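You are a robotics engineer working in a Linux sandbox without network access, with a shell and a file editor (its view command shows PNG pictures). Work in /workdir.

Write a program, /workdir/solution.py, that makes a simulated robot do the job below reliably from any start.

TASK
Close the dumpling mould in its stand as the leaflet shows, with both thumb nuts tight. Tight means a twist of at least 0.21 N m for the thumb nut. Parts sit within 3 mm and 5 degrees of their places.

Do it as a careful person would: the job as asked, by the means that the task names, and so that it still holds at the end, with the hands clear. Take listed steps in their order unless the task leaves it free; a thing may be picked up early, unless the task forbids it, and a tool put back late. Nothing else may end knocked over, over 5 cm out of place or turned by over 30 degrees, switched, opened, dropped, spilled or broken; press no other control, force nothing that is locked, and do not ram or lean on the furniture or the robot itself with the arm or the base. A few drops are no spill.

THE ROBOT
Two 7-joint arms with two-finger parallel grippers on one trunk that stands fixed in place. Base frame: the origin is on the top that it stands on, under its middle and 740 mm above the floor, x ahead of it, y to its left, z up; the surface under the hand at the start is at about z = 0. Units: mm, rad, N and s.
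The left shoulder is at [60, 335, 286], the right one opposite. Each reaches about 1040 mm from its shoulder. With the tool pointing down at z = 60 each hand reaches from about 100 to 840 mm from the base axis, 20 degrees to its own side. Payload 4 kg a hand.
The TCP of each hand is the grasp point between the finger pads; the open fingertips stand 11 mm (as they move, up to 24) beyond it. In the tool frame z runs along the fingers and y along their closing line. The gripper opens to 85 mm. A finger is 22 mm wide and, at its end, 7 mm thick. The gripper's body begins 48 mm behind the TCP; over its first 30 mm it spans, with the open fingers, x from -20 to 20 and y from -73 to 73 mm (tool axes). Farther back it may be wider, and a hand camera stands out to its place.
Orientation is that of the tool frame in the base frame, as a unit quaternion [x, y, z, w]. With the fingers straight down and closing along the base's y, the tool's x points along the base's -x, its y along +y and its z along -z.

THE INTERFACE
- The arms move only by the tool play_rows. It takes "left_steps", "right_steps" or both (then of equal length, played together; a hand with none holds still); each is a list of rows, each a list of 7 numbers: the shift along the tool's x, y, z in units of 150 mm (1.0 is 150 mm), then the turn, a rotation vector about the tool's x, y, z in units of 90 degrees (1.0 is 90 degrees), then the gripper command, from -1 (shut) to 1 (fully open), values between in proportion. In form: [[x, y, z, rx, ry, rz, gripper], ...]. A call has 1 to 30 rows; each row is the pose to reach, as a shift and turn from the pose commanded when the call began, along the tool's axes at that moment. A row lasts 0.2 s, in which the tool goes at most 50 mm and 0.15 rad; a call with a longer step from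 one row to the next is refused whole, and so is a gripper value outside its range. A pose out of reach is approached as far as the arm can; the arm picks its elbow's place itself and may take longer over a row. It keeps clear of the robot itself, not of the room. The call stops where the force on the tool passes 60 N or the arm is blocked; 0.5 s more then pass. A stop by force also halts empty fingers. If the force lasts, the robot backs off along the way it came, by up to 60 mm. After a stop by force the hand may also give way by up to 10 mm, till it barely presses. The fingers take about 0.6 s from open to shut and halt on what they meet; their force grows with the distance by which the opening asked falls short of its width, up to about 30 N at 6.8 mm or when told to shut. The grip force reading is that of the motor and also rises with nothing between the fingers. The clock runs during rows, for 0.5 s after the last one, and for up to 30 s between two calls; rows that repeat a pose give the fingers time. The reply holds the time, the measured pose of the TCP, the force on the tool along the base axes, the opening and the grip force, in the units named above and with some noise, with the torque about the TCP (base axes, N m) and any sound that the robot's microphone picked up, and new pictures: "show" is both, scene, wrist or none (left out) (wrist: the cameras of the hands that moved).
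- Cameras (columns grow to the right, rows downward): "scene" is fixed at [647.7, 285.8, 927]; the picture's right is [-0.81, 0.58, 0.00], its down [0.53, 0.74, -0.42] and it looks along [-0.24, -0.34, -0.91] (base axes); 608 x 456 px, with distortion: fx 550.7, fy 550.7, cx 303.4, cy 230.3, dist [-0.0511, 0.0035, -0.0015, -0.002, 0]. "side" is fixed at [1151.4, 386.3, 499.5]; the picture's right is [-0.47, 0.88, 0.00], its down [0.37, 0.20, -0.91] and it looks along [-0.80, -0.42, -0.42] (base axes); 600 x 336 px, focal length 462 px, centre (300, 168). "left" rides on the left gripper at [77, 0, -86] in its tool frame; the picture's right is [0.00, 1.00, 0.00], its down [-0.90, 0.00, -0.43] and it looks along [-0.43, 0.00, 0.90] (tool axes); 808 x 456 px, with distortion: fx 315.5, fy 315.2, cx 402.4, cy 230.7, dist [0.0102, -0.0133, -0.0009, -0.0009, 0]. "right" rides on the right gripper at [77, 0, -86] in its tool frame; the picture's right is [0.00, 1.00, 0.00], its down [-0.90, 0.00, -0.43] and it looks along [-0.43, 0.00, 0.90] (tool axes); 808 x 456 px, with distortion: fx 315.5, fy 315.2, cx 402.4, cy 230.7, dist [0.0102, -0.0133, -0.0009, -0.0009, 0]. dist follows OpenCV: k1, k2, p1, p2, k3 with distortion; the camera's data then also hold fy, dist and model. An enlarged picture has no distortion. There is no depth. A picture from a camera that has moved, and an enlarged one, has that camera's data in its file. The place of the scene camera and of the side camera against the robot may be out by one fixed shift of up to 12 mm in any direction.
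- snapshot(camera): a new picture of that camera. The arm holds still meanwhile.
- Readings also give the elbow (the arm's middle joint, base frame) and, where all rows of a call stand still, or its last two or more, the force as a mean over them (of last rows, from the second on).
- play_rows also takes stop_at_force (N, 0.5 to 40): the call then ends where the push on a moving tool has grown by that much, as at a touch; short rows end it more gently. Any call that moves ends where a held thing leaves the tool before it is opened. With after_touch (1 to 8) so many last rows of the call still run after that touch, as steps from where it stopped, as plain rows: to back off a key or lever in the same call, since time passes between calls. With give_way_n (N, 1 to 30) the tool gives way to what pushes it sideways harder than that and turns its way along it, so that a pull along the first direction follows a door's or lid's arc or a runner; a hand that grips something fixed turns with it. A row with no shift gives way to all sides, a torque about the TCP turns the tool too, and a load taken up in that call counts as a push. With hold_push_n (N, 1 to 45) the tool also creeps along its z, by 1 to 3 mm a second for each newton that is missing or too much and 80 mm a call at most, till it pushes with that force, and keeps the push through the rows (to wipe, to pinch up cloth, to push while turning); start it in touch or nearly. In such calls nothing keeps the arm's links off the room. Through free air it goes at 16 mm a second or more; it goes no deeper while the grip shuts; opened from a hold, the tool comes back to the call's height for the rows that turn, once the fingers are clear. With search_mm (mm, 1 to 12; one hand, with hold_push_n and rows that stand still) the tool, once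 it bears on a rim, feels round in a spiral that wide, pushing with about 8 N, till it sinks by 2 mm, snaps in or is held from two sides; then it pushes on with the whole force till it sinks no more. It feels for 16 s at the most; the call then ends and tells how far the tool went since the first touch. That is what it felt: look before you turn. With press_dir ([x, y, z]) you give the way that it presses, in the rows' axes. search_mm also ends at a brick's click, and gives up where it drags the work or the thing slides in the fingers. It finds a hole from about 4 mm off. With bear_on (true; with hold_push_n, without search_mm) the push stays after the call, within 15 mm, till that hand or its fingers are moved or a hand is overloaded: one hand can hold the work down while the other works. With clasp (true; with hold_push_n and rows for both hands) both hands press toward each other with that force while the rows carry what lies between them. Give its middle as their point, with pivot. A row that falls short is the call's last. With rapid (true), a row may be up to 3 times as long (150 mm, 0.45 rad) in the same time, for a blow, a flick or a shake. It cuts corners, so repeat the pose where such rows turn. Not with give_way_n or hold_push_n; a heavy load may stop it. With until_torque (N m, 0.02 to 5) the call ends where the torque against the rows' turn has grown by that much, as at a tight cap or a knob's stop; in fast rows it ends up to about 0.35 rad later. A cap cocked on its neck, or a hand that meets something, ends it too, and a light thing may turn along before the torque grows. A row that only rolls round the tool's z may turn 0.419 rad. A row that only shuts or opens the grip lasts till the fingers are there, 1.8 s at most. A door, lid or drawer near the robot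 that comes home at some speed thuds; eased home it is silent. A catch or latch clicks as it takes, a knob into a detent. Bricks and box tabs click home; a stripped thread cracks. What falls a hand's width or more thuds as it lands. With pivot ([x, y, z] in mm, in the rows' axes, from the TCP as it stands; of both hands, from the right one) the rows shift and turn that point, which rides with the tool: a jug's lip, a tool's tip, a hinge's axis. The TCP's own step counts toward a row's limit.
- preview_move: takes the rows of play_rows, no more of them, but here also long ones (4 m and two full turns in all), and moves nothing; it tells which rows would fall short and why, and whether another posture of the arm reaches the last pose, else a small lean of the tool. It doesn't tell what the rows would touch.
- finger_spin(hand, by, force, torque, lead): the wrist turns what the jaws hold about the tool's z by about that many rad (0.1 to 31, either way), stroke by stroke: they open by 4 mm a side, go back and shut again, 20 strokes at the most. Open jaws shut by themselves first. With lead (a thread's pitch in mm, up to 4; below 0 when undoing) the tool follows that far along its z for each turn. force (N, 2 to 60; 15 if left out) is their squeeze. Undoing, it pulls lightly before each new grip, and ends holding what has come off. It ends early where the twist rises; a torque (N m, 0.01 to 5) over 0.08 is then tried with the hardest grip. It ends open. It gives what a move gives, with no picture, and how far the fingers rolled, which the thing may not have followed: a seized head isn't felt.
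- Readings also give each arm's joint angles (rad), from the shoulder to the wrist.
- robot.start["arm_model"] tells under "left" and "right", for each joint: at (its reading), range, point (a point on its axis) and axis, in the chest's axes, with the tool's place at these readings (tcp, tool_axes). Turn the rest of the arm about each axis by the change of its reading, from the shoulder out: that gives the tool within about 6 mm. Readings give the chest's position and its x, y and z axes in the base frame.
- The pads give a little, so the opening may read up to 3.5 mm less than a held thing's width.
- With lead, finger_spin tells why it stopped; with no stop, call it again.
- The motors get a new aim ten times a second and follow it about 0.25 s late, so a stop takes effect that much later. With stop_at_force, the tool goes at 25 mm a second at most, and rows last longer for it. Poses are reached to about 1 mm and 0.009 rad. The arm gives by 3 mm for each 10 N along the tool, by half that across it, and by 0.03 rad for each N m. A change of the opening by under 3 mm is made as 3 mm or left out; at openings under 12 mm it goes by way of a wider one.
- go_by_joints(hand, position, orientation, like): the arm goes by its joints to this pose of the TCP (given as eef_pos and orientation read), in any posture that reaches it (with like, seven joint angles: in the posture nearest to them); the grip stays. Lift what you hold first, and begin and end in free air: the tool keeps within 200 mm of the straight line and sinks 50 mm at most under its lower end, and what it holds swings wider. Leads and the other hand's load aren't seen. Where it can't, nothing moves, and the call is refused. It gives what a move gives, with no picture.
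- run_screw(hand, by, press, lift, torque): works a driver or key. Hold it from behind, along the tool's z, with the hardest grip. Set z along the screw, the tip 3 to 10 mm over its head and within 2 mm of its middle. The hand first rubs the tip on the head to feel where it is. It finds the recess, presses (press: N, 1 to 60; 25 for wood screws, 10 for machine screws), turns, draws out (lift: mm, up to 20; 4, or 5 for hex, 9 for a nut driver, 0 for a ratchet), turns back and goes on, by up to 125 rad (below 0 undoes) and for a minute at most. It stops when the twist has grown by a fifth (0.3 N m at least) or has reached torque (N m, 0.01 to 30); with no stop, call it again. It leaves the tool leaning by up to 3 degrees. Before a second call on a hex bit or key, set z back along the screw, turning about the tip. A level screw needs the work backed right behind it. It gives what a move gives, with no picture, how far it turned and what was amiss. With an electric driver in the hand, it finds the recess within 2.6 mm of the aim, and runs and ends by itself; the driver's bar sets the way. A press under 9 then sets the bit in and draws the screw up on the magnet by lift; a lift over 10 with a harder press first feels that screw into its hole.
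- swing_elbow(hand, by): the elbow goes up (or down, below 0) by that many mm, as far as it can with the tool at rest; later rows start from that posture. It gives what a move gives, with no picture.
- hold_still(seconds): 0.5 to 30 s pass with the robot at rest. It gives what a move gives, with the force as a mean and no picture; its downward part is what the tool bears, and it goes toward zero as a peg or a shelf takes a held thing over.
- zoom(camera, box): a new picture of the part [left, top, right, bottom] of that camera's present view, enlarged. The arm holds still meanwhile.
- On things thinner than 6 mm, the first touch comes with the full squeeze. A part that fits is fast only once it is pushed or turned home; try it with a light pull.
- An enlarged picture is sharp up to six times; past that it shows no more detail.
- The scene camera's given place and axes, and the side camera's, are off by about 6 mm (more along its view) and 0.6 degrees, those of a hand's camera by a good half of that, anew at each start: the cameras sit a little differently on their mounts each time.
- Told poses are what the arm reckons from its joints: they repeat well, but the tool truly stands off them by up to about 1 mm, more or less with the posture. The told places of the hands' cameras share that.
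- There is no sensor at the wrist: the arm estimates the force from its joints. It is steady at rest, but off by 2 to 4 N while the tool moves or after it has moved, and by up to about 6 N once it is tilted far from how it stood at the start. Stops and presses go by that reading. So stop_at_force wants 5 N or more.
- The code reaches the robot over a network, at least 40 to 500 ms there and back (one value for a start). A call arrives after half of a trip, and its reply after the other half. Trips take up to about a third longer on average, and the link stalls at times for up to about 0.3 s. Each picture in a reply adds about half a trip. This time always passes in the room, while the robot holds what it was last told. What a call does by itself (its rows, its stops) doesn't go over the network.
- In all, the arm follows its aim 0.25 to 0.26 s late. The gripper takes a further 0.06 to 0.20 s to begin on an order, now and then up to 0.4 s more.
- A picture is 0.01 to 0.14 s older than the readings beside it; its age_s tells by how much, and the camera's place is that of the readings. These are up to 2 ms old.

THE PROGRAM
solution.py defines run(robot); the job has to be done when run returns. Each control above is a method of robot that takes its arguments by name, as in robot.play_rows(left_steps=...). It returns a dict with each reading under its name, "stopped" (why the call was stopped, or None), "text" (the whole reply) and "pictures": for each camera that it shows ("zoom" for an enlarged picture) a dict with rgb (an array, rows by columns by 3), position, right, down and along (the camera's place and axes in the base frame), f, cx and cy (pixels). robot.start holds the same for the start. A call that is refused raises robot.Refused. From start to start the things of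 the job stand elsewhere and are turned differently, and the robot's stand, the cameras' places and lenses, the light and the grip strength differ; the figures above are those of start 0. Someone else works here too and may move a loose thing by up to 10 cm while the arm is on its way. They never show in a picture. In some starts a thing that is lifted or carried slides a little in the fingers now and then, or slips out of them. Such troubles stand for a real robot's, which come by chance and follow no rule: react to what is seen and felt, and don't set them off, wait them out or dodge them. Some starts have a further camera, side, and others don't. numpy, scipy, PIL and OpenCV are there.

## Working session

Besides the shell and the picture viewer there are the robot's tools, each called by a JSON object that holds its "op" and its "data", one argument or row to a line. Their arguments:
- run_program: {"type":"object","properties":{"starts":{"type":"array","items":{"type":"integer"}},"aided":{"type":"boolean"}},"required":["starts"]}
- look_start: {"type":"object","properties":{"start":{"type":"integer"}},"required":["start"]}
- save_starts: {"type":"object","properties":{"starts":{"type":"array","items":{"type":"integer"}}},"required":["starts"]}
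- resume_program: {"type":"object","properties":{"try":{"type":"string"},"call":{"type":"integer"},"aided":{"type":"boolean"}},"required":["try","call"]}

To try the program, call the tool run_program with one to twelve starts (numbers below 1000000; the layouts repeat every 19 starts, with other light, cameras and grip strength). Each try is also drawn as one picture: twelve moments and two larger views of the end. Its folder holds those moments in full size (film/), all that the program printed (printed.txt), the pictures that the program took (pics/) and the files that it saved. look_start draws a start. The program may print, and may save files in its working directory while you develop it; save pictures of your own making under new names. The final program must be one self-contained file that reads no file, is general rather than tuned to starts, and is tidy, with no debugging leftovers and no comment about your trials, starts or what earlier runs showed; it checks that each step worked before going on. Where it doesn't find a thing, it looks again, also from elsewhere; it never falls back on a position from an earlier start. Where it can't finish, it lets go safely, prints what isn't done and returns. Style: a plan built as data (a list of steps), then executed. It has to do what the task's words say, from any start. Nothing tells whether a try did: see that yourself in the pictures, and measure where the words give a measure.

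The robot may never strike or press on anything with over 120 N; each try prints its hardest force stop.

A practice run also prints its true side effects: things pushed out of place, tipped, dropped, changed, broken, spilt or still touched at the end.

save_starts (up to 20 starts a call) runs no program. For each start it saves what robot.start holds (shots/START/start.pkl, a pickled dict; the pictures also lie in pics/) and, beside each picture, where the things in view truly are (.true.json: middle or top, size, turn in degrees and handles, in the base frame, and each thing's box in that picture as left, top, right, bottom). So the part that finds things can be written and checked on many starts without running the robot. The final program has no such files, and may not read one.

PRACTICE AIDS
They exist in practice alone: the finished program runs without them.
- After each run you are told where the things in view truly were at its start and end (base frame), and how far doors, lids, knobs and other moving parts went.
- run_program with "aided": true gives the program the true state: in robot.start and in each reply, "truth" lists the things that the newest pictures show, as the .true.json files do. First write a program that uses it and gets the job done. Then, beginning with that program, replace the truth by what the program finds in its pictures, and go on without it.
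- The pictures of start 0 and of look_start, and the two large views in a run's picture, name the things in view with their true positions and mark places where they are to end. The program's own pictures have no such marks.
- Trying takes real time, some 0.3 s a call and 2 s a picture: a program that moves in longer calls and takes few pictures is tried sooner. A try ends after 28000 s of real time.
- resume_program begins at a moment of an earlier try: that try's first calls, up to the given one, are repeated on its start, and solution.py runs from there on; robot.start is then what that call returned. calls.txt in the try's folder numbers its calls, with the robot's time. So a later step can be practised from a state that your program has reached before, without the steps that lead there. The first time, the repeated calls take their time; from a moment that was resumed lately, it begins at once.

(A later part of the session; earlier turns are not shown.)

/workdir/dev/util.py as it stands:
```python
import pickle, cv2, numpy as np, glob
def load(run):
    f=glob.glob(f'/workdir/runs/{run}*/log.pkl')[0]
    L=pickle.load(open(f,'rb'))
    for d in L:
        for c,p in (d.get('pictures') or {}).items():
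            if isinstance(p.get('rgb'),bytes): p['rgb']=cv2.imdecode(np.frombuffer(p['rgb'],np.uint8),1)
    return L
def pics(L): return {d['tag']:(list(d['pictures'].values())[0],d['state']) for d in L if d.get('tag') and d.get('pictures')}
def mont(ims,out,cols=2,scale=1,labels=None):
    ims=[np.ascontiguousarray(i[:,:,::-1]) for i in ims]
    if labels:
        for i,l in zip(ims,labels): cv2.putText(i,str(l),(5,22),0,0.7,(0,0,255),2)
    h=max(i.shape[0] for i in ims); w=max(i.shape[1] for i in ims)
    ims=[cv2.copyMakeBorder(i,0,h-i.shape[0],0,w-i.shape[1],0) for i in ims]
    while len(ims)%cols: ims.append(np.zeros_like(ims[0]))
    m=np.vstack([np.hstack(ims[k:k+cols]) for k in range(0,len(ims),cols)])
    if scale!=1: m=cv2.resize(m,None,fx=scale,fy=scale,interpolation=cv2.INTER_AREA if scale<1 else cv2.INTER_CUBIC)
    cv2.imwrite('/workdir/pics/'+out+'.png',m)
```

```bash
cd /workdir; cut -c1-260 runs/015_start0/trace.txt | grep -v STOPPED
```

```text
  [0 t0] find_leaflet() -> None [ 464.   -228.      0.   -176.33    0.  ]
  [1 t3] travel(left) -> None at [299.7  520.3  380.1   64.27   0.11] q7 2.70 gap 85.1
  [2 t6] travel(right) -> None at [ 300.2  -520.8   379.7   -60.26    0.16] q7 2.77 gap 85.1
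  [3 t6] survey() -> None [565.  35.   0.  72.   0.]((pink half, [730.  25.   0.  72.   0.]), (blue half, [415.   20.    0.   86.4   0. ]), (funnel plate, [ 630.   -140.      0.    174.86    0.  ]), (thumb nut, [373. -77.   0.   0.   0.]), (thumb nut, [334. -1
  [4 t11] travel(left) -> None at [564.5   34.6  145.2   64.27   0.  ] q7 1.25 gap 85.1
  [5 t11] sight_stand(_) -> Fit([549.11  21.3   -3.97  73.07   0.21] q0.86 n285) 
  [9 t18] travel(left) -> None at [549.7   21.5  145.3  144.11   0.16] q7 0.01 gap 85.1
  [10 t18] sight_stand(_) -> Fit([545.21  23.24  -4.1   73.1    0.22] q0.85 n283) 
  [11 t21] travel(left) -> None at [ 544.9    23.1   145.2  -135.48    0.26] q7 -1.22 gap 85.1
  [12 t21] sight_stand(_) -> Fit([542.2   19.37  -4.31  72.97   0.26] q0.90 n297) 
  [12 t21] calibrate(left) -> None [ 3.26 -0.56 -4.92] [ 0.04 -0.18 -0.25] [545.9   19.71  -0.04  73.17   0.  ]
  [14 t24] travel(left) -> None at [ 701.9    38.6   145.1  -108.08   12.18] q7 -1.52 gap 85.1
  [15 t24] refresh(_, [730.  25.]) -> ((pink half, [711.25  16.26   0.    73.45   0.01]), (funnel plate, [ 614.27 -150.48    0.01  178.48    0.01])) 
  [15 t24] inspect(pink half, [730.  25.   0.  72.   0.]) -> [711.25  16.26   0.    73.45   0.01] 
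  [15 t24] choose_grasp(pink half, [711.25  16.26   0.    73.45   0.01]) -> (right, Grasp([  0.   0.  40. 180.  12.] w52 m18 c0.6), False) 
  [18 t36] travel(left) -> None at [300.9  520.3  379.7  -45.65   0.11] q7 -1.72 gap 85.1
  [19 t40] travel(right) -> None at [545.9   19.8  144.4  -60.26   0.26] q7 1.17 gap 85.1
  [20 t40] sight_stand(_) -> Fit([546.03  16.09   2.65  73.12   0.22] q0.84 n277) 
  [21 t43] travel(right) -> None at [ 546.4    16.1   145.5  -140.27    0.11] q7 -0.07 gap 85.1
  [22 t43] sight_stand(_) -> Fit([542.2   19.39   2.44  73.1    0.17] q0.89 n294) 
  [24 t48] travel(right) -> None at [542.6   18.8  145.3  139.5    0.26] q7 -1.30 gap 85.1
  [25 t48] sight_stand(_) -> Fit([544.54  23.49   2.26  73.18   0.18] q0.91 n303) 
  [25 t48] calibrate(right) -> None [ 1.8  -3.25  0.77] [ 0.2   0.02 -0.02] [545.94  19.96   0.02  73.15   0.  ]
  [26 t53] travel(right) -> None at [ 709.1     8.7    77.3  -106.51   11.89] q7 0.77 gap 70.4
  [29 t56] feel([ 711.35   17.04   40.08 -106.98   12.04]) -> True err [-0.25  0.16 -0.08] F [-1.2, 1.1, 4.3]
  [32 t60] pick(right, pink half, [711.25  16.26   0.    73.45   0.01], Grasp([  0.   0.  40. 180.  12.] w52 m18 c0.6)) -> None at [ 711.6    17.3    65.9  -107.     11.91] q7 0.76 gap 51.8
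  [33 t63] travel(right) -> None at [ 449.3   150.3    70.5  -107.02   12.31] q7 0.21 gap 51.8
  [34 t63] sight_load(right, _) -> Body([449.87 149.81  30.05  73.09   0.28]) hold [-8.92  0.71 39.45] [  18.88   -0.08 -178.91]
  [36 t66] feel([ 449.24  150.8    38.94 -107.09   12.05]) -> True err [ 0.36 -0.    1.66] F [0.4, 1.2, 5.4]
  [38 t69] put_down(right) -> None 
  [39 t71] travel(right) -> None at [ 449.5   150.6   145.   -107.09    0.11] q7 0.22 gap 62.1
  [40 t71] refresh(_, [449.81 150.12]) -> ((pink half, [449.84 150.1    0.04  73.07   0.01]), (blue half, [402.36   8.53  -0.01  77.01   0.  ]), (thumb nut, [318.56 -28.3    0.01  -0.     0.  ])) 
  [40 t71] inspect(pink half, [449.81 150.12   0.    73.01   0.  ]) -> [449.84 150.1    0.04  73.07   0.01] 
  [40 t71] choose_grasp(pink half, [449.84 150.1    0.04  73.07   0.01]) -> (right, Grasp([  0.   0.  40. 180.   0.] w52 m18 c0.0), True) 
  [41 t73] travel(right) -> None at [ 449.7   150.5    77.6  -106.99    0.11] q7 0.21 gap 70.1
  [44 t77] feel([ 450.02  150.04   40.07 -106.77    0.03]) -> True err [ 0.58 -0.24  0.13] F [0.2, 1.9, 3.7]
  [47 t80] pick(right, pink half, [449.84 150.1    0.04  73.07   0.01], Grasp([  0.   0.  40. 180.   0.] w52 m18 c0.0)) -> None at [ 450.6   150.3    65.7  -106.58    0.16] q7 0.21 gap 51.8
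  [49 t83] travel(right) -> None at [ 543.5     9.7   145.4  -106.58    0.16] q7 0.48 gap 51.8
  [50 t83] sight_load(right, _) -> Body([544.22  10.55 105.    73.36   0.65]) hold [ 1.03  0.56 40.4 ] [  1.04  -0.06 179.94]
  [50 t83] sight_stand(_, (Body([544.22  10.55 105.    73.36   0.65]))) -> Fit([545.85  20.06   0.12  73.12   0.03] q0.83 n236) 
  [52 t86] sight_load(right, _) -> Body([543.11   9.71  30.86  73.31   0.16]) hold [ 0.99  0.28 40.44] [  0.86   0.15 179.89]
  [52 t86] sight_stand(_, (Body([543.11   9.71  30.86  73.31   0.16]))) -> Fit([545.82  20.11   0.07  73.13   0.03] q0.86 n207) 
  [54 t89] feel([ 542.12    9.1    60.65 -106.76    0.55]) -> True err [-0.02 -0.4   0.25] F [-0.9, 0.9, 1.9]
  [55 t90] feel([ 542.12    9.1    56.45 -106.76    0.55]) -> True err [ 0.08 -0.   -0.35] F [-0.6, 1.1, 2.1]
  [56 t92] feel([ 541.34    6.52   56.45 -106.76    0.55]) -> True err [0.06 0.18 0.65] F [2.3, 0.9, 2.4]
  [57 t93] feel([ 541.34    6.52   53.45 -106.76    0.55]) -> True err [0.06 0.18 1.05] F [1.0, 1.0, 2.4]
  [58 t93] sight_load(right, _) -> Body([542.31   6.88  14.17  72.97   0.12]) hold [ 0.85  0.81 40.32] [  -1.07   -0.09 -179.94]
  [58 t93] insert(right, pink half, [0. 0. 0. 0. 0.]) -> None 
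  [62 t97] sight_stand(_) -> Fit([545.91  20.17  -0.    73.12   0.02] q0.89 n262) 
  [62 t97] is_seated(_, pink half) -> True 
  [64 t100] travel(right) -> None at [ 402.5     8.8   144.6  -102.91    0.36] q7 0.33 gap 62.1
  [65 t100] refresh(_, [402.36   8.53]) -> ((blue half, [402.25   8.29  -0.03  76.76   0.01]), (funnel plate, [ 614.07 -149.69   -0.02  178.54    0.01]), (thumb nut, [356.2  -92.31   0.01  -0.     0.  ]), (thumb nut, [318.63 -28.81  -0.     0.     0.  ])) 
  [65 t100] inspect(blue half, [402.36   8.53  -0.01  77.01   0.  ]) -> [ 402.25    8.29   -0.03 -103.24    0.01] 
  [65 t100] choose_grasp(blue half, [ 402.25    8.29   -0.03 -103.24    0.01]) -> (right, Grasp([ 0.  0. 40.  0.  0.] w52 m18 c0.0), True) 
  [66 t103] travel(right) -> None at [ 401.6     7.9    78.1  -103.24    0.11] q7 0.28 gap 70.1
  [69 t106] feel([ 402.53    8.34   39.85 -103.2     0.03]) -> True err [-0.23 -0.24 -0.35] F [1.1, 0.3, 3.1]
  [72 t110] pick(right, blue half, [ 402.25    8.29   -0.03 -103.24    0.01], Grasp([ 0.  0. 40.  0.  0.] w52 m18 c0.0)) -> None at [ 402.6     8.2    65.1  -103.24    0.16] q7 0.27 gap 51.8
  [74 t113] travel(right) -> None at [ 550.2    34.3   144.6  -107.15    0.34] q7 0.46 gap 51.8
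  [75 t113] sight_load(right, _) -> Body([ 550.9    33.96  104.59 -107.02    0.38]) hold [ 0.03  0.58 40.02] [-0.2  -0.16  0.14]
  [75 t113] sight_stand(_, (Body([ 550.9    33.96  104.59 -107.02    0.38]))) -> Fit([545.95  20.11   0.05  73.13   0.01] q0.92 n208) 
  [77 t115] sight_load(right, _) -> Body([ 549.11   33.55   70.63 -106.56    0.78]) hold [-0.36  0.52 41.06] [-0.21 -0.95  0.52]
  [77 t115] sight_stand(_, (Body([ 549.11   33.55   70.63 -106.56    0.78]))) -> Fit([545.8   19.96   0.11  73.11   0.  ] q0.88 n175) 
  [79 t119] feel([ 549.22   33.53  100.06 -107.41    0.98]) -> True err [ 0.88 -0.03 -0.16] F [0.8, 0.3, 2.2]
  [80 t122] feel([ 549.22   33.53   72.26 -107.41    0.98]) -> True err [ 0.28  0.07 -0.06] F [0.3, 1.7, 4.0]
  [81 t124] feel([ 548.85   32.29   69.26 -107.41    0.98]) -> True err [ 0.35 -0.59 -0.06] F [1.2, 1.2, 3.1]
  [82 t125] feel([ 548.85   32.29   61.26 -107.41    0.98]) -> True err [ 0.65 -0.39 -0.16] F [0.2, 1.0, 3.1]
  [83 t127] feel([ 548.85   32.29   54.06 -107.41    0.98]) -> True err [ 0.85 -0.19  0.24] F [-0.7, 0.0, 3.2]
  [84 t127] sight_load(right, _) -> Body([ 550.54   32.88   14.22 -107.26    0.95]) hold [ 0.47  0.48 40.09] [-0.22  0.19  0.3 ]
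  [84 t127] insert(right, blue half, [0. 0. 0. 0. 0.]) -> None 
  [88 t131] sight_stand(_) -> Fit([545.82  19.92   0.08  73.13   0.02] q0.92 n261) 
  [88 t131] is_seated(_, blue half) -> True 
  [89 t133] travel(right) -> None at [ 614.2  -149.7   145.2  -107.57    0.11] q7 0.75 gap 62.4
  [90 t133] refresh(_, [ 614.07 -149.69]) -> ((funnel plate, [ 614.1  -150.14   -0.05  178.66    0.01])) 
  [90 t133] inspect(funnel plate, [ 614.07 -149.69   -0.02  178.54    0.01]) -> [ 614.1  -150.14   -0.05  178.66    0.01] 
  [90 t133] choose_grasp(funnel plate, [ 614.1  -150.14   -0.05  178.66    0.01]) -> (right, Grasp([ 0.  0. 33. 90.  0.] w42 m18 c0.0), True) 
  [91 t136] travel(right) -> None at [ 613.9  -150.6    71.1   -91.13    0.11] q7 0.98 gap 59.2
  [94 t139] feel([ 614.12 -150.28   32.86  -91.27    0.01]) -> True err [-0.12  0.28  0.04] F [-0.4, 1.5, 1.7]
  [97 t143] pick(right, funnel plate, [ 614.1  -150.14   -0.05  178.66    0.01], Grasp([ 0.  0. 33. 90.  0.] w42 m18 c0.0)) -> None at [ 614.2  -149.9    57.8   -91.3     0.36] q7 0.97 gap 41.9
  [98 t147] travel(right) -> None at [546.    19.8  144.7  163.09   0.57] q7 -0.92 gap 41.9
  [99 t147] sight_load(right, _) -> Body([546.13  20.55 111.74  73.     0.15]) hold [ 0.2  -0.59 32.96] [ -0.23   0.45 -90.09]
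  [99 t147] sight_stand(_, (Body([546.13  20.55 111.74  73.     0.15]))) -> Fit([545.67  20.01   0.02  73.48   0.01] q0.78 n140) 
  [101 t149] sight_load(right, _) -> Body([545.83  19.93  86.89  73.58   0.11]) hold [-0.09 -0.56 33.11] [ -0.26   0.39 -90.1 ]
  [101 t149] sight_stand(_, (Body([545.83  19.93  86.89  73.58   0.11]))) -> Fit([545.83  19.91   0.02  73.38   0.  ] q0.80 n130) 
  [103 t152] feel([545.97  19.23 109.11 163.48   0.42]) -> True err [ 0.13  0.07 -0.11] F [0.3, 1.0, 1.3]
  [104 t154] feel([545.97  19.23  98.11 163.48   0.42]) -> True err [0.13 0.37 0.89] F [1.4, -0.5, 3.7]
  [105 t154] sight_load(right, _) -> Body([546.36  20.07  65.8   73.09   0.15]) hold [ 0.33 -0.42 33.2 ] [ -0.3    0.53 -90.11]
  [105 t154] insert(right, funnel plate, [0. 0. 0. 0. 0.]) -> None 
  [109 t158] sight_stand(_) -> Fit([545.97  20.01   0.04  73.35   0.  ] q0.80 n133) 
  [109 t158] is_seated(_, funnel plate) -> True 
  [110 t160] travel(right) -> None at [355.8  -92.5  145.6  163.2    0.23] q7 -0.98 gap 51.8
  [111 t160] refresh(_, [356.2  -92.31]) -> ((thumb nut, [356.73 -92.59  -0.01   0.     0.  ]), (thumb nut, [319.21 -29.19  -0.01   0.     0.  ])) 
  [111 t160] inspect(thumb nut, [356.2  -92.31   0.01  -0.     0.  ]) -> [356.73 -92.59  -0.01   0.     0.  ] 
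  [111 t160] choose_grasp(thumb nut by the pink half, [356.73 -92.59  -0.01   0.     0.  ]) -> (right, Grasp([   0.    0.   30. -150.    0.] w30 m18 c0.0), True) 
  [112 t166] travel(right) -> None at [ 357.5   -92.6    67.9  -149.87    0.16] q7 -0.32 gap 48.0
  [115 t170] feel([ 356.22  -92.73   29.99 -150.      0.  ]) -> True err [0.38 0.03 0.11] F [0.0, 1.1, 3.7]
  [118 t173] pick(right, thumb nut, [356.73 -92.59  -0.01   0.     0.  ], Grasp([   0.    0.   30. -150.    0.] w30 m18 c0.0)) -> None at [ 356.2   -92.9    55.   -149.98    0.11] q7 -0.33 gap 30.1
  [119 t177] travel(right) -> None at [531.2  -29.2  144.2  -51.95   0.16] q7 1.33 gap 30.1
  [120 t177] sight_load(right, _) -> Body([532.82 -30.08 113.68  98.03   0.38]) hold [-1.72  0.82 30.52] [  0.38   0.1  149.99]
  [120 t177] sight_stand(_, (Body([532.82 -30.08 113.68  98.03   0.38]))) -> Fit([546.14  20.05   0.03  73.13   0.  ] q0.74 n75) 
  [122 t179] sight_load(right, _) -> Body([531.09 -29.8   87.26  98.03   0.51]) hold [-1.9   0.6  30.36] [  0.12   0.27 149.99]
  [122 t179] sight_stand(_, (Body([531.09 -29.8   87.26  98.03   0.51]))) -> Fit([546.37  20.2   -0.01  73.13   0.  ] q0.73 n68) 
  [124 t182] feel([529.51 -28.44 108.15 -51.87   0.22]) -> False err [-0.11 -0.56  1.65] F [0.1, 1.1, 2.8]
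  [126 t183] sight_load(right, _) -> Body([531.56 -29.36  86.55  98.03   0.39]) hold [-1.6   0.86 30.76] [  0.77   0.52 149.98]
  [126 t183] sight_stand(_, (Body([531.56 -29.36  86.55  98.03   0.39]))) -> Fit([546.57  20.06   0.01  73.24   0.  ] q0.74 n70) 
  [128 t186] feel([529.59 -28.8  108.54 -51.76   0.69]) -> True err [-0.39 -0.3   1.66] F [0.3, 1.8, 5.9]
  [129 t186] sight_load(right, _) -> Body([531.14 -29.97  78.98  98.29   0.37]) hold [-1.52  0.87 31.24] [  1.3    0.52 149.98]
  [129 t186] insert(right, thumb nut by the pink half, [ 0.    0.    0.   24.99  0.  ]) -> None 
    roll 110 z 109.6 T 0.25 0.12 F [3.4, -1.2, 3.6] q7 0.25
  [134 t192] sight_stand(_) -> Fit([545.74  20.06   0.03  73.24   0.  ] q0.95 n143) 
  [134 t192] nut_height(right, thumb nut by the pink half) -> 6.42 
  [135 t195] travel(right) -> None at [ 319.1   -28.9   144.9  -161.7     0.36] q7 0.05 gap 40.0
  [136 t195] refresh(_, [319.21 -29.19]) -> ((thumb nut, [318.59 -28.92  -0.     0.     0.  ])) 
  [136 t195] inspect(thumb nut, [319.21 -29.19  -0.01   0.     0.  ]) -> [318.59 -28.92  -0.     0.     0.  ] 
  [136 t195] choose_grasp(thumb nut by the blue half, [318.59 -28.92  -0.     0.     0.  ]) -> (right, Grasp([ 0.  0. 30. 90.  0.] w30 m18 c0.0), True) 
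  [137 t202] travel(right) -> None at [318.6  -29.    68.4   89.92   0.23] q7 -1.39 gap 48.0
  [140 t206] feel([318.36 -29.52  29.98  90.     0.  ]) -> True err [ 0.04 -0.28 -0.08] F [0.4, 0.9, 3.8]
  [143 t210] pick(right, thumb nut, [318.59 -28.92  -0.     0.     0.  ], Grasp([ 0.  0. 30. 90.  0.] w30 m18 c0.0)) -> None at [318.   -29.5   55.    90.     0.34] q7 -1.37 gap 30.1
  [145 t218] travel(right) -> None at [560.6   70.1  144.2  -51.95   0.26] q7 1.74 gap 30.1
  [146 t218] sight_load(right, _) -> Body([ 561.33   70.18  113.45 -141.87    0.23]) hold [-0.47  0.73 30.75] [  0.09   0.2  -89.91]
  [146 t218] sight_stand(_, (Body([ 561.33   70.18  113.45 -141.87    0.23]))) -> Fit([545.95  19.89   0.05  73.26   0.  ] q0.94 n115) 
  [148 t219] sight_load(right, _) -> Body([ 561.22   69.15   86.8  -141.46    0.31]) hold [-0.74  1.02 30.6 ] [ -0.02   0.2  -89.91]
  [148 t219] sight_stand(_, (Body([ 561.22   69.15   86.8  -141.46    0.31]))) -> Fit([546.27  19.88   0.06  73.21   0.01] q0.95 n111) 
  [150 t223] feel([560.03  69.71 108.4  -51.79   0.18]) -> True err [0.07 0.09 1.2 ] F [0.3, -0.4, 4.2]
  [151 t223] sight_load(right, _) -> Body([ 561.41   69.62   78.82 -141.97    0.27]) hold [-0.78  0.97 30.78] [ -0.35   0.54 -89.91]
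  [151 t223] insert(right, thumb nut by the blue half, [  0.     0.     0.   145.08   0.  ]) -> None 
    roll 110 z 109.2 T 0.09 0.07 F [1.1, -1.7, 6.7] q7 0.09
  [156 t229] sight_stand(_) -> Fit([546.    20.07   0.01  73.18   0.  ] q0.97 n166) 
  [156 t229] nut_height(right, thumb nut by the blue half) -> 6.71 
  [157 t233] travel(right) -> None at [530.9  -29.7  145.3  -51.8    0.11] q7 2.08 gap 40.0
  [158 t233] sight_stand(_) -> Fit([546.04  19.83   0.04  73.14   0.  ] q0.82 n75) 
  [158 t233] nut_height(right, thumb nut by the pink half) -> 6.36 
  [160 t236] feel([530.96 -29.93 108.36 -51.86   0.  ]) -> True err [ 0.54 -0.37 -0.06] F [0.8, 0.5, 5.4]
    roll 110 z 108.2 T 0.21 0.01 F [-1.9, -1.3, 3.8] q7 0.42
    roll 110 z 108.1 T 0.13 0.2 F [-4.1, -1.9, 2.0] q7 0.43
    roll 110 z 107.7 T 0.19 0.28 F [-2.4, -0.4, 1.6] q7 0.43
    roll 110 z 107.2 T 0.04 0.08 F [-3.8, -2.3, 1.6] q7 0.43
    roll 110 z 106.9 T -0.08 0.17 F [-2.0, -0.4, 1.0] q7 0.42
    roll 110 z 106.3 T 0.04 0.05 F [-1.3, -1.9, 2.3] q7 0.42
    roll 110 z 105.8 T -0.08 0.07 F [-1.8, 0.1, 2.0] q7 0.43
    roll 110 z 105.5 T -0.01 0.11 F [-2.5, -2.0, 2.0] q7 0.42
    roll 110 z 104.6 T 0.07 0.11 F [-2.9, -2.0, 3.0] q7 0.43
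    roll 49 z 104.7 T -0.08 0.0 F [0.7, 0.5, 3.6] q7 1.09
    roll 110 z 104.6 T 0.09 -0.05 F [0.9, -1.8, 1.8] q7 0.39
    roll 111 z 103.8 T 0.08 0.09 F [-0.6, -2.0, 3.0] q7 0.39
    roll 111 z 103.5 T -0.06 0.02 F [-1.1, -3.0, 2.7] q7 0.39
    roll 110 z 103.5 T 0.03 0.05 F [-4.7, -0.9, 2.5] q7 0.41
    roll 110 z 102.6 T 0.14 -0.05 F [-4.2, -2.9, 0.3] q7 0.40
    roll 110 z 102.9 T 0.03 0.07 F [-3.0, 1.3, 3.8] q7 0.41
    roll 110 z 102.1 T 0.19 0.1 F [-2.4, -4.0, 2.3] q7 0.40
    roll 110 z 102.3 T -0.04 -0.08 F [-1.0, -2.0, 2.3] q7 0.40
    roll 110 z 101.4 T -0.04 0.07 F [-1.5, -2.2, 1.7] q7 0.39
    roll 110 z 102.6 T 0.1 0.02 F [0.3, 0.4, 2.8] q7 0.40
    roll 8 z 101.4 T -0.01 -0.18 F [-0.8, -0.2, 1.4] q7 1.42
    T 0.34    T 0.19    T 0.23    T 0.15    T 0.14    T 0.1    T 0.26    T 0.26    T 0.24    T 0.34    T 0.13    T 0.19    T 0.25    T 0.33    T 0.26    T 0.13    T 0.07    T 0.23    T 0.16    T 0.33    T 0.29    T 0.24    T 0.18    T 0.31    T 0.33    T 0.32 
  [251 t429] nut_height(right, thumb nut by the pink half) -> -0.68 
Could not tighten the first thumb nut: the thumb nut by the pink half does not take the full twist.
  [251 t429] recover() -> None 
  [252 t430] travel(right) -> None at [530.6  -30.9  145.6  -51.95   0.11] q7 1.30 gap 40.0
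  [253 t430] sight_stand(_) -> Fit([545.71  18.49  -0.03  72.92   0.  ] q0.85 n75) 
  [253 t430] nut_height(right, thumb nut by the pink half) -> -1.35 
  [255 t434] feel([530.44 -31.22 100.65 -52.08   0.  ]) -> True err [ 0.06  0.02 -0.05] F [1.6, 0.5, 3.0]
    T 0.14    T 0.12    T 0.24    T 0.26    T 0.13    T 0.1    T 0.36    T 0.23    T 0.13    T 0.09    T 0.19    T 0.02    T -0.01    T 0.18    T 0.18    T 0.32    T 0.14    T 0.19    T 0.23    T 0.12    T 0.34    T 0.14    T 0.25    T 0.2    T 0.47    T 0.21 
  [304 t492] nut_height(right, thumb nut by the pink half) -> -1.01 
Could not tighten the first thumb nut: the thumb nut by the pink half does not take the full twist.
  [304 t492] recover() -> None 
  [305 t498] travel(right) -> None at [530.6  -30.9  144.7  127.54   0.11] q7 -1.76 gap 40.0
  [306 t498] sight_stand(_) -> Fit([545.74  19.18  -0.06  72.86   0.01] q0.92 n159) 
  [306 t498] nut_height(right, thumb nut by the pink half) -> -0.25 
  [308 t501] feel([530.41 -30.51 101.75 127.86   0.  ]) -> True err [-0.21 -0.29 -0.55] F [-0.4, -0.5, 3.2]
    roll 55 z 101.8 T 0.06 -0.05 F [-1.9, 0.1, 2.1] q7 -2.28
    T 0.19    T 0.26    T 0.17    T 0.36    T 0.33    T 0.3    T 0.24    T 0.07    T 0.22    T 0.06    T 0.22    T 0.2    T 0.07    T 0.17    T 0.17    T 0.28    T 0.0    T -0.02    T 0.16    T 0.17    T 0.21    T 0.28    T 0.17    T 0.24    T -0.07    T 0.09 
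  [359 t564] nut_height(right, thumb nut by the pink half) -> -0.47 
Could not tighten the first thumb nut: the thumb nut by the pink half does not take the full twist.
  [359 t564] recover() -> None 
  [361 t571] travel(right) -> None at [530.   -30.6  144.4  -51.95   0.23] q7 0.93 gap 40.0
  [362 t571] sight_stand(_) -> Fit([545.54  18.11  -0.03  72.71   0.  ] q0.84 n76) 
  [362 t571] nut_height(right, thumb nut by the pink half) -> -1.10 
  [364 t574] feel([530.08 -31.54 100.9  -52.29   0.  ]) -> True err [ 0.12 -0.06 -0.1 ] F [0.2, 2.3, 3.8]
    roll 10 z 101.7 T 0.0 -0.06 F [-0.8, 2.1, 1.5] q7 0.75
    T 0.16    T 0.13    T 0.16    T 0.14    T 0.15    T 0.15    T 0.13    T 0.21    T 0.25    T 0.33    T -0.06    T 0.04    T 0.3    T -0.05    T 0.09    T 0.13    T 0.21    T 0.15    T 0.17    T 0.1    T 0.14    T 0.15    T 0.02    T 0.06    roll 110 z 101.3
    roll 13 z 101.3 T -0.16 -0.05 F [-0.1, -1.7, 1.8] q7 0.97
    T 0.04    T 0.16    T 0.11    T 0.19    T 0.12    T 0.15    T 0.18    T 0.12    T 0.26    T 0.01    T 0.09    T 0.18    T 0.28    T 0.13    T 0.24    T 0.18    T 0.03    T 0.24    T 0.15    T 0.45    T 0.33    T 0.29    T 0.14    T 0.02    T -0.1    T 0.15
  [446 t682] nut_height(right, thumb nut by the pink half) -> -0.99 
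Could not tighten the first thumb nut: the thumb nut by the pink half does not take the full twist.
  [446 t682] recover() -> None 
  [447 t684] travel(right) -> None at [560.3   67.8  144.8  -52.31   0.16] q7 1.08 gap 40.0
  [448 t684] sight_stand(_) -> Fit([545.57  18.96   0.05  72.72   0.01] q0.93 n109) 
  [448 t684] nut_height(right, thumb nut by the blue half) -> 6.40 
  [450 t688] feel([561.01  68.61 108.4  -52.28   0.  ]) -> True err [0.09 0.39 0.5 ] F [0.6, -0.7, 1.7]
    roll 111 z 108.7 T -0.07 0.0 F [-0.8, -0.9, 1.4] q7 -0.32
    roll 110 z 108.3 T 0.01 0.02 F [-3.2, -0.7, 2.1] q7 -0.19
    roll 91 z 107.2 T -0.19 -0.15 F [0.5, -2.0, 2.4] q7 0.05
    roll 110 z 107.1 T 0.0 0.01 F [0.8, -0.7, 3.4] q7 -0.14
    roll 110 z 107.3 T 0.04 0.09 F [-1.1, 0.1, 2.2] q7 -0.13
    roll 110 z 106.4 T 0.09 -0.1 F [-2.7, -2.7, 3.1] q7 -0.10
    roll 110 z 106.6 T -0.05 0.12 F [-3.0, 0.6, 2.3] q7 -0.09
    roll 110 z 105.9 T 0.02 -0.04 F [-3.8, -0.7, 4.1] q7 -0.07
    roll 110 z 104.8 T -0.05 0.0 F [-0.6, -2.8, 3.7] q7 -0.06
    roll 110 z 104.3 T -0.05 0.2 F [-2.7, -1.5, 1.1] q7 -0.04
    roll 110 z 104.5 T -0.03 -0.1 F [-3.0, -1.3, 1.4] q7 -0.03
    roll 110 z 104.0 T 0.0 0.0 F [-1.8, 0.1, 3.0] q7 -0.02
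    roll 110 z 103.6 T -0.07 -0.05 F [-1.7, -1.5, 1.9] q7 -0.01
    roll 110 z 103.0 T -0.08 -0.05 F [-0.4, -1.1, 2.2] q7 0.01
    roll 45 z 103.4 T -0.12 0.09 F [0.8, 2.4, 3.6] q7 0.78
    roll 41 z 103.0 T -0.19 0.12 F [1.7, -0.8, 1.1] q7 0.78
    T -0.03    T 0.12    T -0.13    T -0.05    T -0.06    T -0.01    T 0.04    T 0.05    roll 110 z 102.4 T 0.01 0.01 F [-1.5, -0.3, 2.6] q7 -0.07
    roll 110 z 102.4 T -0.04 0.17 F [-1.9, -1.1, 2.4] q7 -0.05
    roll 110 z 101.8 T 0.23 0.14 F [-1.3, -0.6, 3.2] q7 -0.03
    roll 105 z 102.0 T 0.01 -0.16 F [-1.0, 0.9, 2.4] q7 0.04
    T 0.06    T 0.04    T 0.21    T 0.21    T 0.08    T 0.1    T 0.14    T 0.28    T 0.0    T 0.2    T 0.24    T 0.1    T 0.25    T 0.32    T 0.14    T 0.23    T 0.25    T 0.26    T 0.16    T 0.1    T 0.19    T 0.28    T 0.3    T 0.1    T 0.34    T 0.24    T 0
  [557 t890] nut_height(right, thumb nut by the blue half) -> -0.63 
The thumb nut by the blue half is tight at 0.22 N m.
  [561 t898] travel(right) -> None at [ 300.4  -520.1   380.   -144.47    0.57] q7 0.63 gap 40.0
Not done: tighten the first thumb nut.
```

View /workdir/runs/015_start0/film.png

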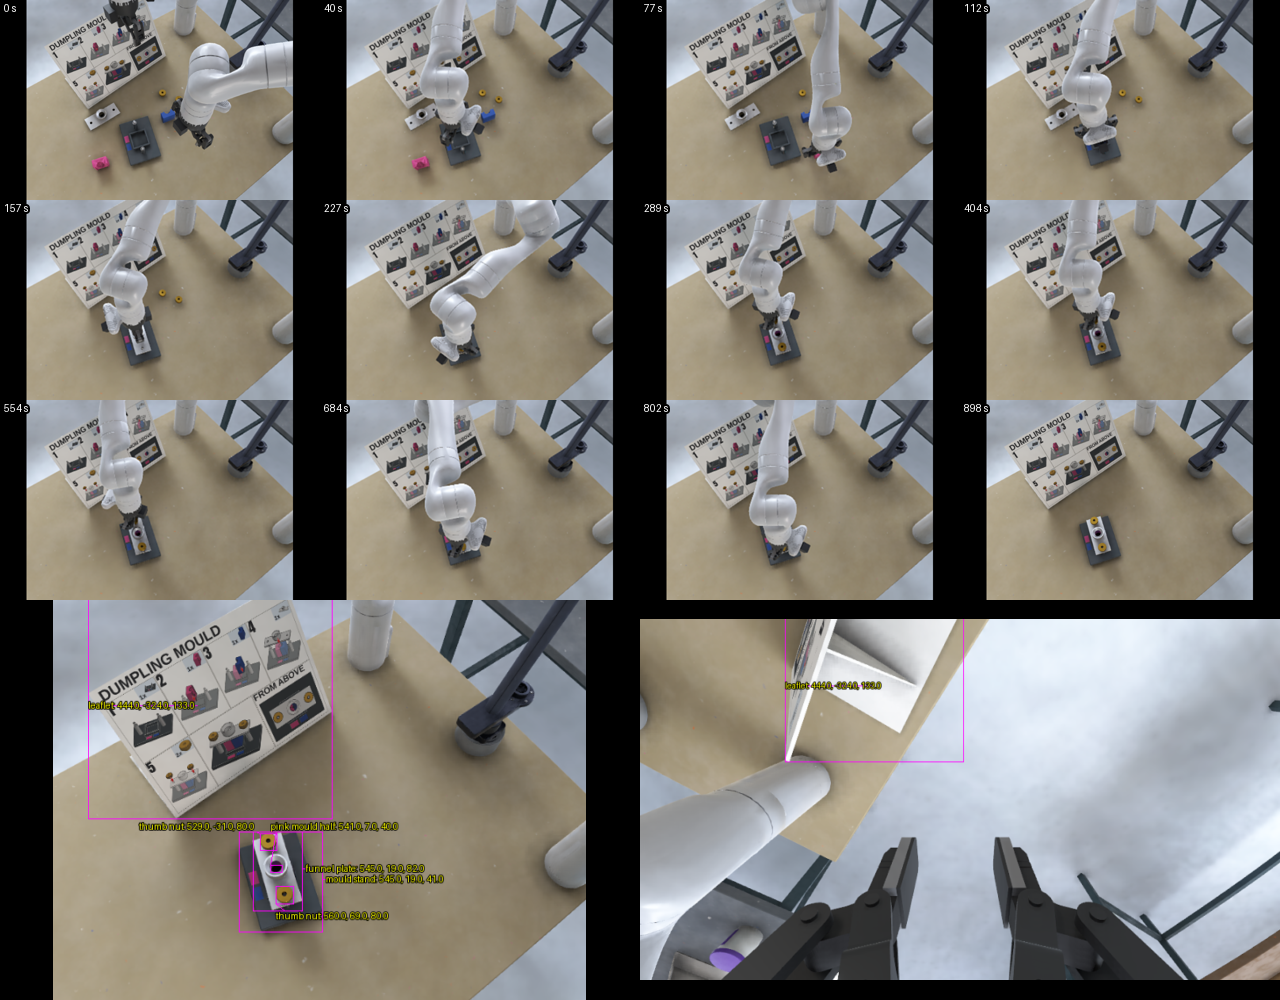

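```bash
cd /workdir/dev; python3 - <<'EOF'
from util import *
for r in ('015_start0','015_start1','015_start2','013'):
    L=load(r); f=[max(e['state']['left_finger_force'],e['state']['right_finger_force']) for e in L]
    print(r,np.percentile([x for x in f if x>10],[10,50,90]), np.median(f[-40:]))
EOF
cat > exp8.py <<'EOF'
import numpy as np, math
from scipy.spatial.transform import Rotation as R
def run(robot):
    h='left'; S={'r':robot.start}
    def yaw(): 
        m=R.from_quat(S['r'][h+'_orientation']).as_matrix()@np.diag([-1,1,-1]); return math.degrees(math.atan2(m[1,0],m[0,0]))
    def play(rows,**k):
        S['r']=robot.play_rows(left_steps=rows,**k); return S['r']['stopped']
    def row(a=0,g=39,d=(0,0,0)): return [d[0]/150,d[1]/150,d[2]/150,0,0,a/90,g/42.5-1]
    def T(): return S['r'][h+'_ft_torque'][2]
    def hold(s=0.5):
        S['r']=robot.hold_still(seconds=s); return T()
    def truth():
        r=robot.snapshot(camera=h); return [(t['centre'],t['yaw']) for t in r['truth'] if ('nut' in t['name'] and t['centre'][2]>50) or 'stand' in t['name']]
    def back(z,to=125,off=0):
        a=yaw()-to; n=max(1,math.ceil(abs(a)/22))
        m=R.from_quat(S['r'][h+'_orientation']).as_matrix()
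        d=m.T@(np.array([436.6+off*math.cos(math.radians(to)),-7.1+off*math.sin(math.radians(to)),z])-S['r'][h+'_eef_pos'])
        play([row()]+[row(a*k/n) for k in range(1,n+1)]+[row(a,39,d)]*2+[row(a,0,d)])
    def stroke(z,rate,total,holds=0,off=0):
        back(z,off=off); t0=T()
        n=math.ceil(total/rate); play([row(total*k/n,0) for k in range(1,n+1)],**({'pivot':[off,0,0]} if off else {}))
        ts=[T()]+[hold() for _ in range(holds)]; F=S['r'][h+'_force']; ff=S['r'][h+'_finger_force']
        play([row()]); o=[T()]+[hold() for _ in range(2 if holds else 0)]
        print(f'z {z} rate {rate} total {total} off {off} t0 {t0} loaded {ts} open {o} diff {ts[0]-np.mean(o):.2f} F {F} ff {ff}')
    stroke(102,3,20,8); stroke(102,3,20,8); stroke(102,20,40,4)
    for rate,total in ((2,2),(2,2),(0.5,8),(0.5,8),(3,20),(3,20),(20,40),(20,40)): stroke(102,rate,total)
    print(truth())
    for z in (97,99,105,108):
        for k in range(2): stroke(z,3,20)
    for off in (-8,-4,4,8):
        for k in range(2): stroke(102,3,20,off=off)
    print(truth())
EOF
cp exp8.py ../solution.py
```

```text
015_start0 [29.4 29.8 30.2] 29.7
015_start1 [42.3 42.8 43.2] 42.8
015_start2 [41.3 41.7 42.1] 41.849999999999994
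013 [41.4 41.7 42.2] 41.6
```

{"op": "resume_program", "data": {
  "try": "013_start16",
  "call": 248,
  "aided": true
}}

```text
start 16: the program ran to its end; ended at 510 s after 109 calls; force stops 0; side effects: none; picture: runs/016_start16/film.png
truly, at the start (base frame, mm): mould stand middle [426.0, 44.0, 41.0], turned 102.0 degrees; pink mould half middle [406.0, 225.0, 26.0], turned -173.0 degrees; blue mould half middle [406.0, -126.0, 26.0], turned -26.0 degrees; funnel plate middle [449.0, 370.0, 16.0], turned 4.0 degrees; thumb nut middle [227.0, 68.0, 9.0], turned -22.0 degrees; thumb nut middle [285.0, 79.0, 9.0], turned 94.0 degrees; leaflet middle [663.0, 114.0, 133.0], turned -94.0 degrees
truly, at the end (base frame, mm): mould stand middle [426.0, 43.0, 41.0], turned 101.0 degrees; pink mould half middle [428.0, 31.0, 40.0], turned 101.0 degrees; blue mould half middle [423.0, 55.0, 40.0], turned -79.0 degrees; funnel plate middle [426.0, 43.0, 82.0], turned 101.0 degrees; thumb nut middle [227.0, 68.0, 9.0], turned -22.0 degrees; thumb nut middle [436.0, -8.0, 80.0], turned 102.0 degrees; leaflet middle [663.0, 114.0, 133.0], turned -94.0 degrees
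22] open [-0.2] diff 0.42 F [-1.5, -1.6, 0.7] ff 42.2
z 102 rate 2 total 2 off 0 t0 0.02 loaded [0.27] open [-0.06] diff 0.33 F [-0.2, 0.5, 0.3] ff 41.6
z 102 rate 0.5 total 8 off 0 t0 -0.22 loaded [0.32] open [-0.09] diff 0.41 F [-0.8, 0.6, -0.6] ff 42.2
z 102 rate 0.5 total 8 off 0 t0 -0.19 loaded [0.26] open [-0.03] diff 0.29 F [-1.6, 1.3, 0.0] ff 41.4
z 102 rate 3 total 20 off 0 t0 0.02 loaded [-0.04] open [-0.26] diff 0.22 F [-0.9, 1.3, 1.1] ff 42.0
z 102 rate 3 total 20 off 0 t0 0.13 loaded [0.39] open [0.1] diff 0.29 F [-3.6, -0.6, 0.8] ff 41.6
z 102 rate 20 total 40 off 0 t0 -0.01 loaded [0.38] open [-0.17] diff 0.55 F [-3.8, 0.9, -0.6] ff 42.1
z 102 rate 20 total 40 off 0 t0 -0.14 loaded [0.11] open [-0.1] diff 0.21 F [-0.2, 2.9, 0.3] ff 42.0
[([426.0, 43.0, 41.0], 102.0), ([436.0, -8.0, 80.0], 108.0)]
z 97 rate 3 total 20 off 0 t0 0.13 loaded [0.2] open [-0.08] diff 0.28 F [-3.4, -0.7, 2.7] ff 41.7
z 97 rate 3 total 20 off 0 t0 -0.24 loaded [0.24] open [0.04] diff 0.20 F [-0.8, -0.1, 0.6] ff 41.3
z 99 rate 3 total 20 off 0 t0 -0.2 loaded [0.17] open [-0.23] diff 0.40 F [-1.7, 0.9, -0.2] ff 42.0
z 99 rate 3 total 20 off 0 t0 -0.46 loaded [0.05] open [-0.19] diff 0.24 F [-1.4, -0.4, -0.6] ff 42.0
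z 105 rate 3 total 20 off 0 t0 -0.19 loaded [0.06] open [-0.25] diff 0.31 F [-1.6, 0.9, 1.9] ff 41.7
z 105 rate 3 total 20 off 0 t0 -0.19 loaded [0.15] open [-0.25] diff 0.40 F [-0.6, 1.0, 1.8] ff 42.0
z 108 rate 3 total 20 off 0 t0 -0.34 loaded [0.28] open [-0.06] diff 0.34 F [-3.3, -1.3, 0.2] ff 42.0
z 108 rate 3 total 20 off 0 t0 -0.21 loaded [0.2] open [-0.16] diff 0.36 F [-0.8, -2.4, -1.3] ff 41.5
z 102 rate 3 total 20 off -8 t0 0.01 loaded [0.44] open [-0.14] diff 0.58 F [2.6, -8.7, 0.7] ff 42.0
z 102 rate 3 total 20 off -8 t0 -0.09 loaded [0.3] open [-0.16] diff 0.46 F [-3.3, -0.8, -0.1] ff 41.8
z 102 rate 3 total 20 off -4 t0 -0.26 loaded [0.3] open [-0.2] diff 0.50 F [-3.0, -1.4, -0.9] ff 41.7
z 102 rate 3 total 20 off -4 t0 0.0 loaded [0.25] open [-0.14] diff 0.39 F [-0.2, 0.9, -0.9] ff 41.6
z 102 rate 3 total 20 off 4 t0 -0.41 loaded [0.2] open [-0.11] diff 0.31 F [-1.3, -0.9, 0.8] ff 42.0
z 102 rate 3 total 20 off 4 t0 -0.13 loaded [0.27] open [-0.17] diff 0.44 F [-3.1, -0.9, 0.8] ff 42.0
z 102 rate 3 total 20 off 8 t0 -0.01 loaded [0.37] open [0.0] diff 0.37 F [-4.2, 1.9, 0.1] ff 41.3
z 102 rate 3 total 20 off 8 t0 -0.13 loaded [0.19] open [-0.2] diff 0.39 F [-4.2, 1.9, 0.7] ff 41.6
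[([426.0, 43.0, 41.0], 101.0), ([436.0, -8.0, 80.0], 102.0)]
```

```bash
cd /workdir; cat runs/016*/printed.txt | cut -c1-260
```

```text
z 102 rate 3 total 20 off 0 t0 0.09 loaded [0.1, -0.1, -0.17, -0.04, -0.16, -0.16, -0.17, -0.16, -0.24] open [-0.35, -0.36, -0.35] diff 0.45 F [0.5, 1.3, 1.1] ff 41.8
z 102 rate 3 total 20 off 0 t0 -0.09 loaded [0.26, 0.12, 0.09, 0.02, -0.09, -0.03, -0.09, -0.02, -0.03] open [0.1, 0.09, 0.11] diff 0.16 F [-5.4, 2.2, 2.8] ff 41.5
z 102 rate 20 total 40 off 0 t0 -0.08 loaded [0.31, 0.11, 0.11, -0.03, 0.04] open [-0.15, -0.14, -0.13] diff 0.45 F [-4.4, 2.0, 0.9] ff 42.1
z 102 rate 2 total 2 off 0 t0 -0.23 loaded [0.22] open [-0.2] diff 0.42 F [-1.5, -1.6, 0.7] ff 42.2
z 102 rate 2 total 2 off 0 t0 0.02 loaded [0.27] open [-0.06] diff 0.33 F [-0.2, 0.5, 0.3] ff 41.6
z 102 rate 0.5 total 8 off 0 t0 -0.22 loaded [0.32] open [-0.09] diff 0.41 F [-0.8, 0.6, -0.6] ff 42.2
z 102 rate 0.5 total 8 off 0 t0 -0.19 loaded [0.26] open [-0.03] diff 0.29 F [-1.6, 1.3, 0.0] ff 41.4
z 102 rate 3 total 20 off 0 t0 0.02 loaded [-0.04] open [-0.26] diff 0.22 F [-0.9, 1.3, 1.1] ff 42.0
z 102 rate 3 total 20 off 0 t0 0.13 loaded [0.39] open [0.1] diff 0.29 F [-3.6, -0.6, 0.8] ff 41.6
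z 102 rate 20 total 40 off 0 t0 -0.01 loaded [0.38] open [-0.17] diff 0.55 F [-3.8, 0.9, -0.6] ff 42.1
z 102 rate 20 total 40 off 0 t0 -0.14 loaded [0.11] open [-0.1] diff 0.21 F [-0.2, 2.9, 0.3] ff 42.0
[([426.0, 43.0, 41.0], 102.0), ([436.0, -8.0, 80.0], 108.0)]
z 97 rate 3 total 20 off 0 t0 0.13 loaded [0.2] open [-0.08] diff 0.28 F [-3.4, -0.7, 2.7] ff 41.7
z 97 rate 3 total 20 off 0 t0 -0.24 loaded [0.24] open [0.04] diff 0.20 F [-0.8, -0.1, 0.6] ff 41.3
z 99 rate 3 total 20 off 0 t0 -0.2 loaded [0.17] open [-0.23] diff 0.40 F [-1.7, 0.9, -0.2] ff 42.0
z 99 rate 3 total 20 off 0 t0 -0.46 loaded [0.05] open [-0.19] diff 0.24 F [-1.4, -0.4, -0.6] ff 42.0
z 105 rate 3 total 20 off 0 t0 -0.19 loaded [0.06] open [-0.25] diff 0.31 F [-1.6, 0.9, 1.9] ff 41.7
z 105 rate 3 total 20 off 0 t0 -0.19 loaded [0.15] open [-0.25] diff 0.40 F [-0.6, 1.0, 1.8] ff 42.0
z 108 rate 3 total 20 off 0 t0 -0.34 loaded [0.28] open [-0.06] diff 0.34 F [-3.3, -1.3, 0.2] ff 42.0
z 108 rate 3 total 20 off 0 t0 -0.21 loaded [0.2] open [-0.16] diff 0.36 F [-0.8, -2.4, -1.3] ff 41.5
z 102 rate 3 total 20 off -8 t0 0.01 loaded [0.44] open [-0.14] diff 0.58 F [2.6, -8.7, 0.7] ff 42.0
z 102 rate 3 total 20 off -8 t0 -0.09 loaded [0.3] open [-0.16] diff 0.46 F [-3.3, -0.8, -0.1] ff 41.8
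z 102 rate 3 total 20 off -4 t0 -0.26 loaded [0.3] open [-0.2] diff 0.50 F [-3.0, -1.4, -0.9] ff 41.7
z 102 rate 3 total 20 off -4 t0 0.0 loaded [0.25] open [-0.14] diff 0.39 F [-0.2, 0.9, -0.9] ff 41.6
z 102 rate 3 total 20 off 4 t0 -0.41 loaded [0.2] open [-0.11] diff 0.31 F [-1.3, -0.9, 0.8] ff 42.0
z 102 rate 3 total 20 off 4 t0 -0.13 loaded [0.27] open [-0.17] diff 0.44 F [-3.1, -0.9, 0.8] ff 42.0
z 102 rate 3 total 20 off 8 t0 -0.01 loaded [0.37] open [0.0] diff 0.37 F [-4.2, 1.9, 0.1] ff 41.3
z 102 rate 3 total 20 off 8 t0 -0.13 loaded [0.19] open [-0.2] diff 0.39 F [-4.2, 1.9, 0.7] ff 41.6
[([426.0, 43.0, 41.0], 101.0), ([436.0, -8.0, 80.0], 102.0)]
```

```bash
cd /workdir/dev; cat > ../solution.py <<'EOF'
def run(robot):
    rows=[[0,0,0,0,0,0,-1]]*4
    r=robot.play_rows(left_steps=rows,right_steps=rows)
    print('GRIP',r['left_finger_force'],r['right_finger_force'],r['t'],list(robot.start['pictures']))
EOF
```

```text
(no output)
```

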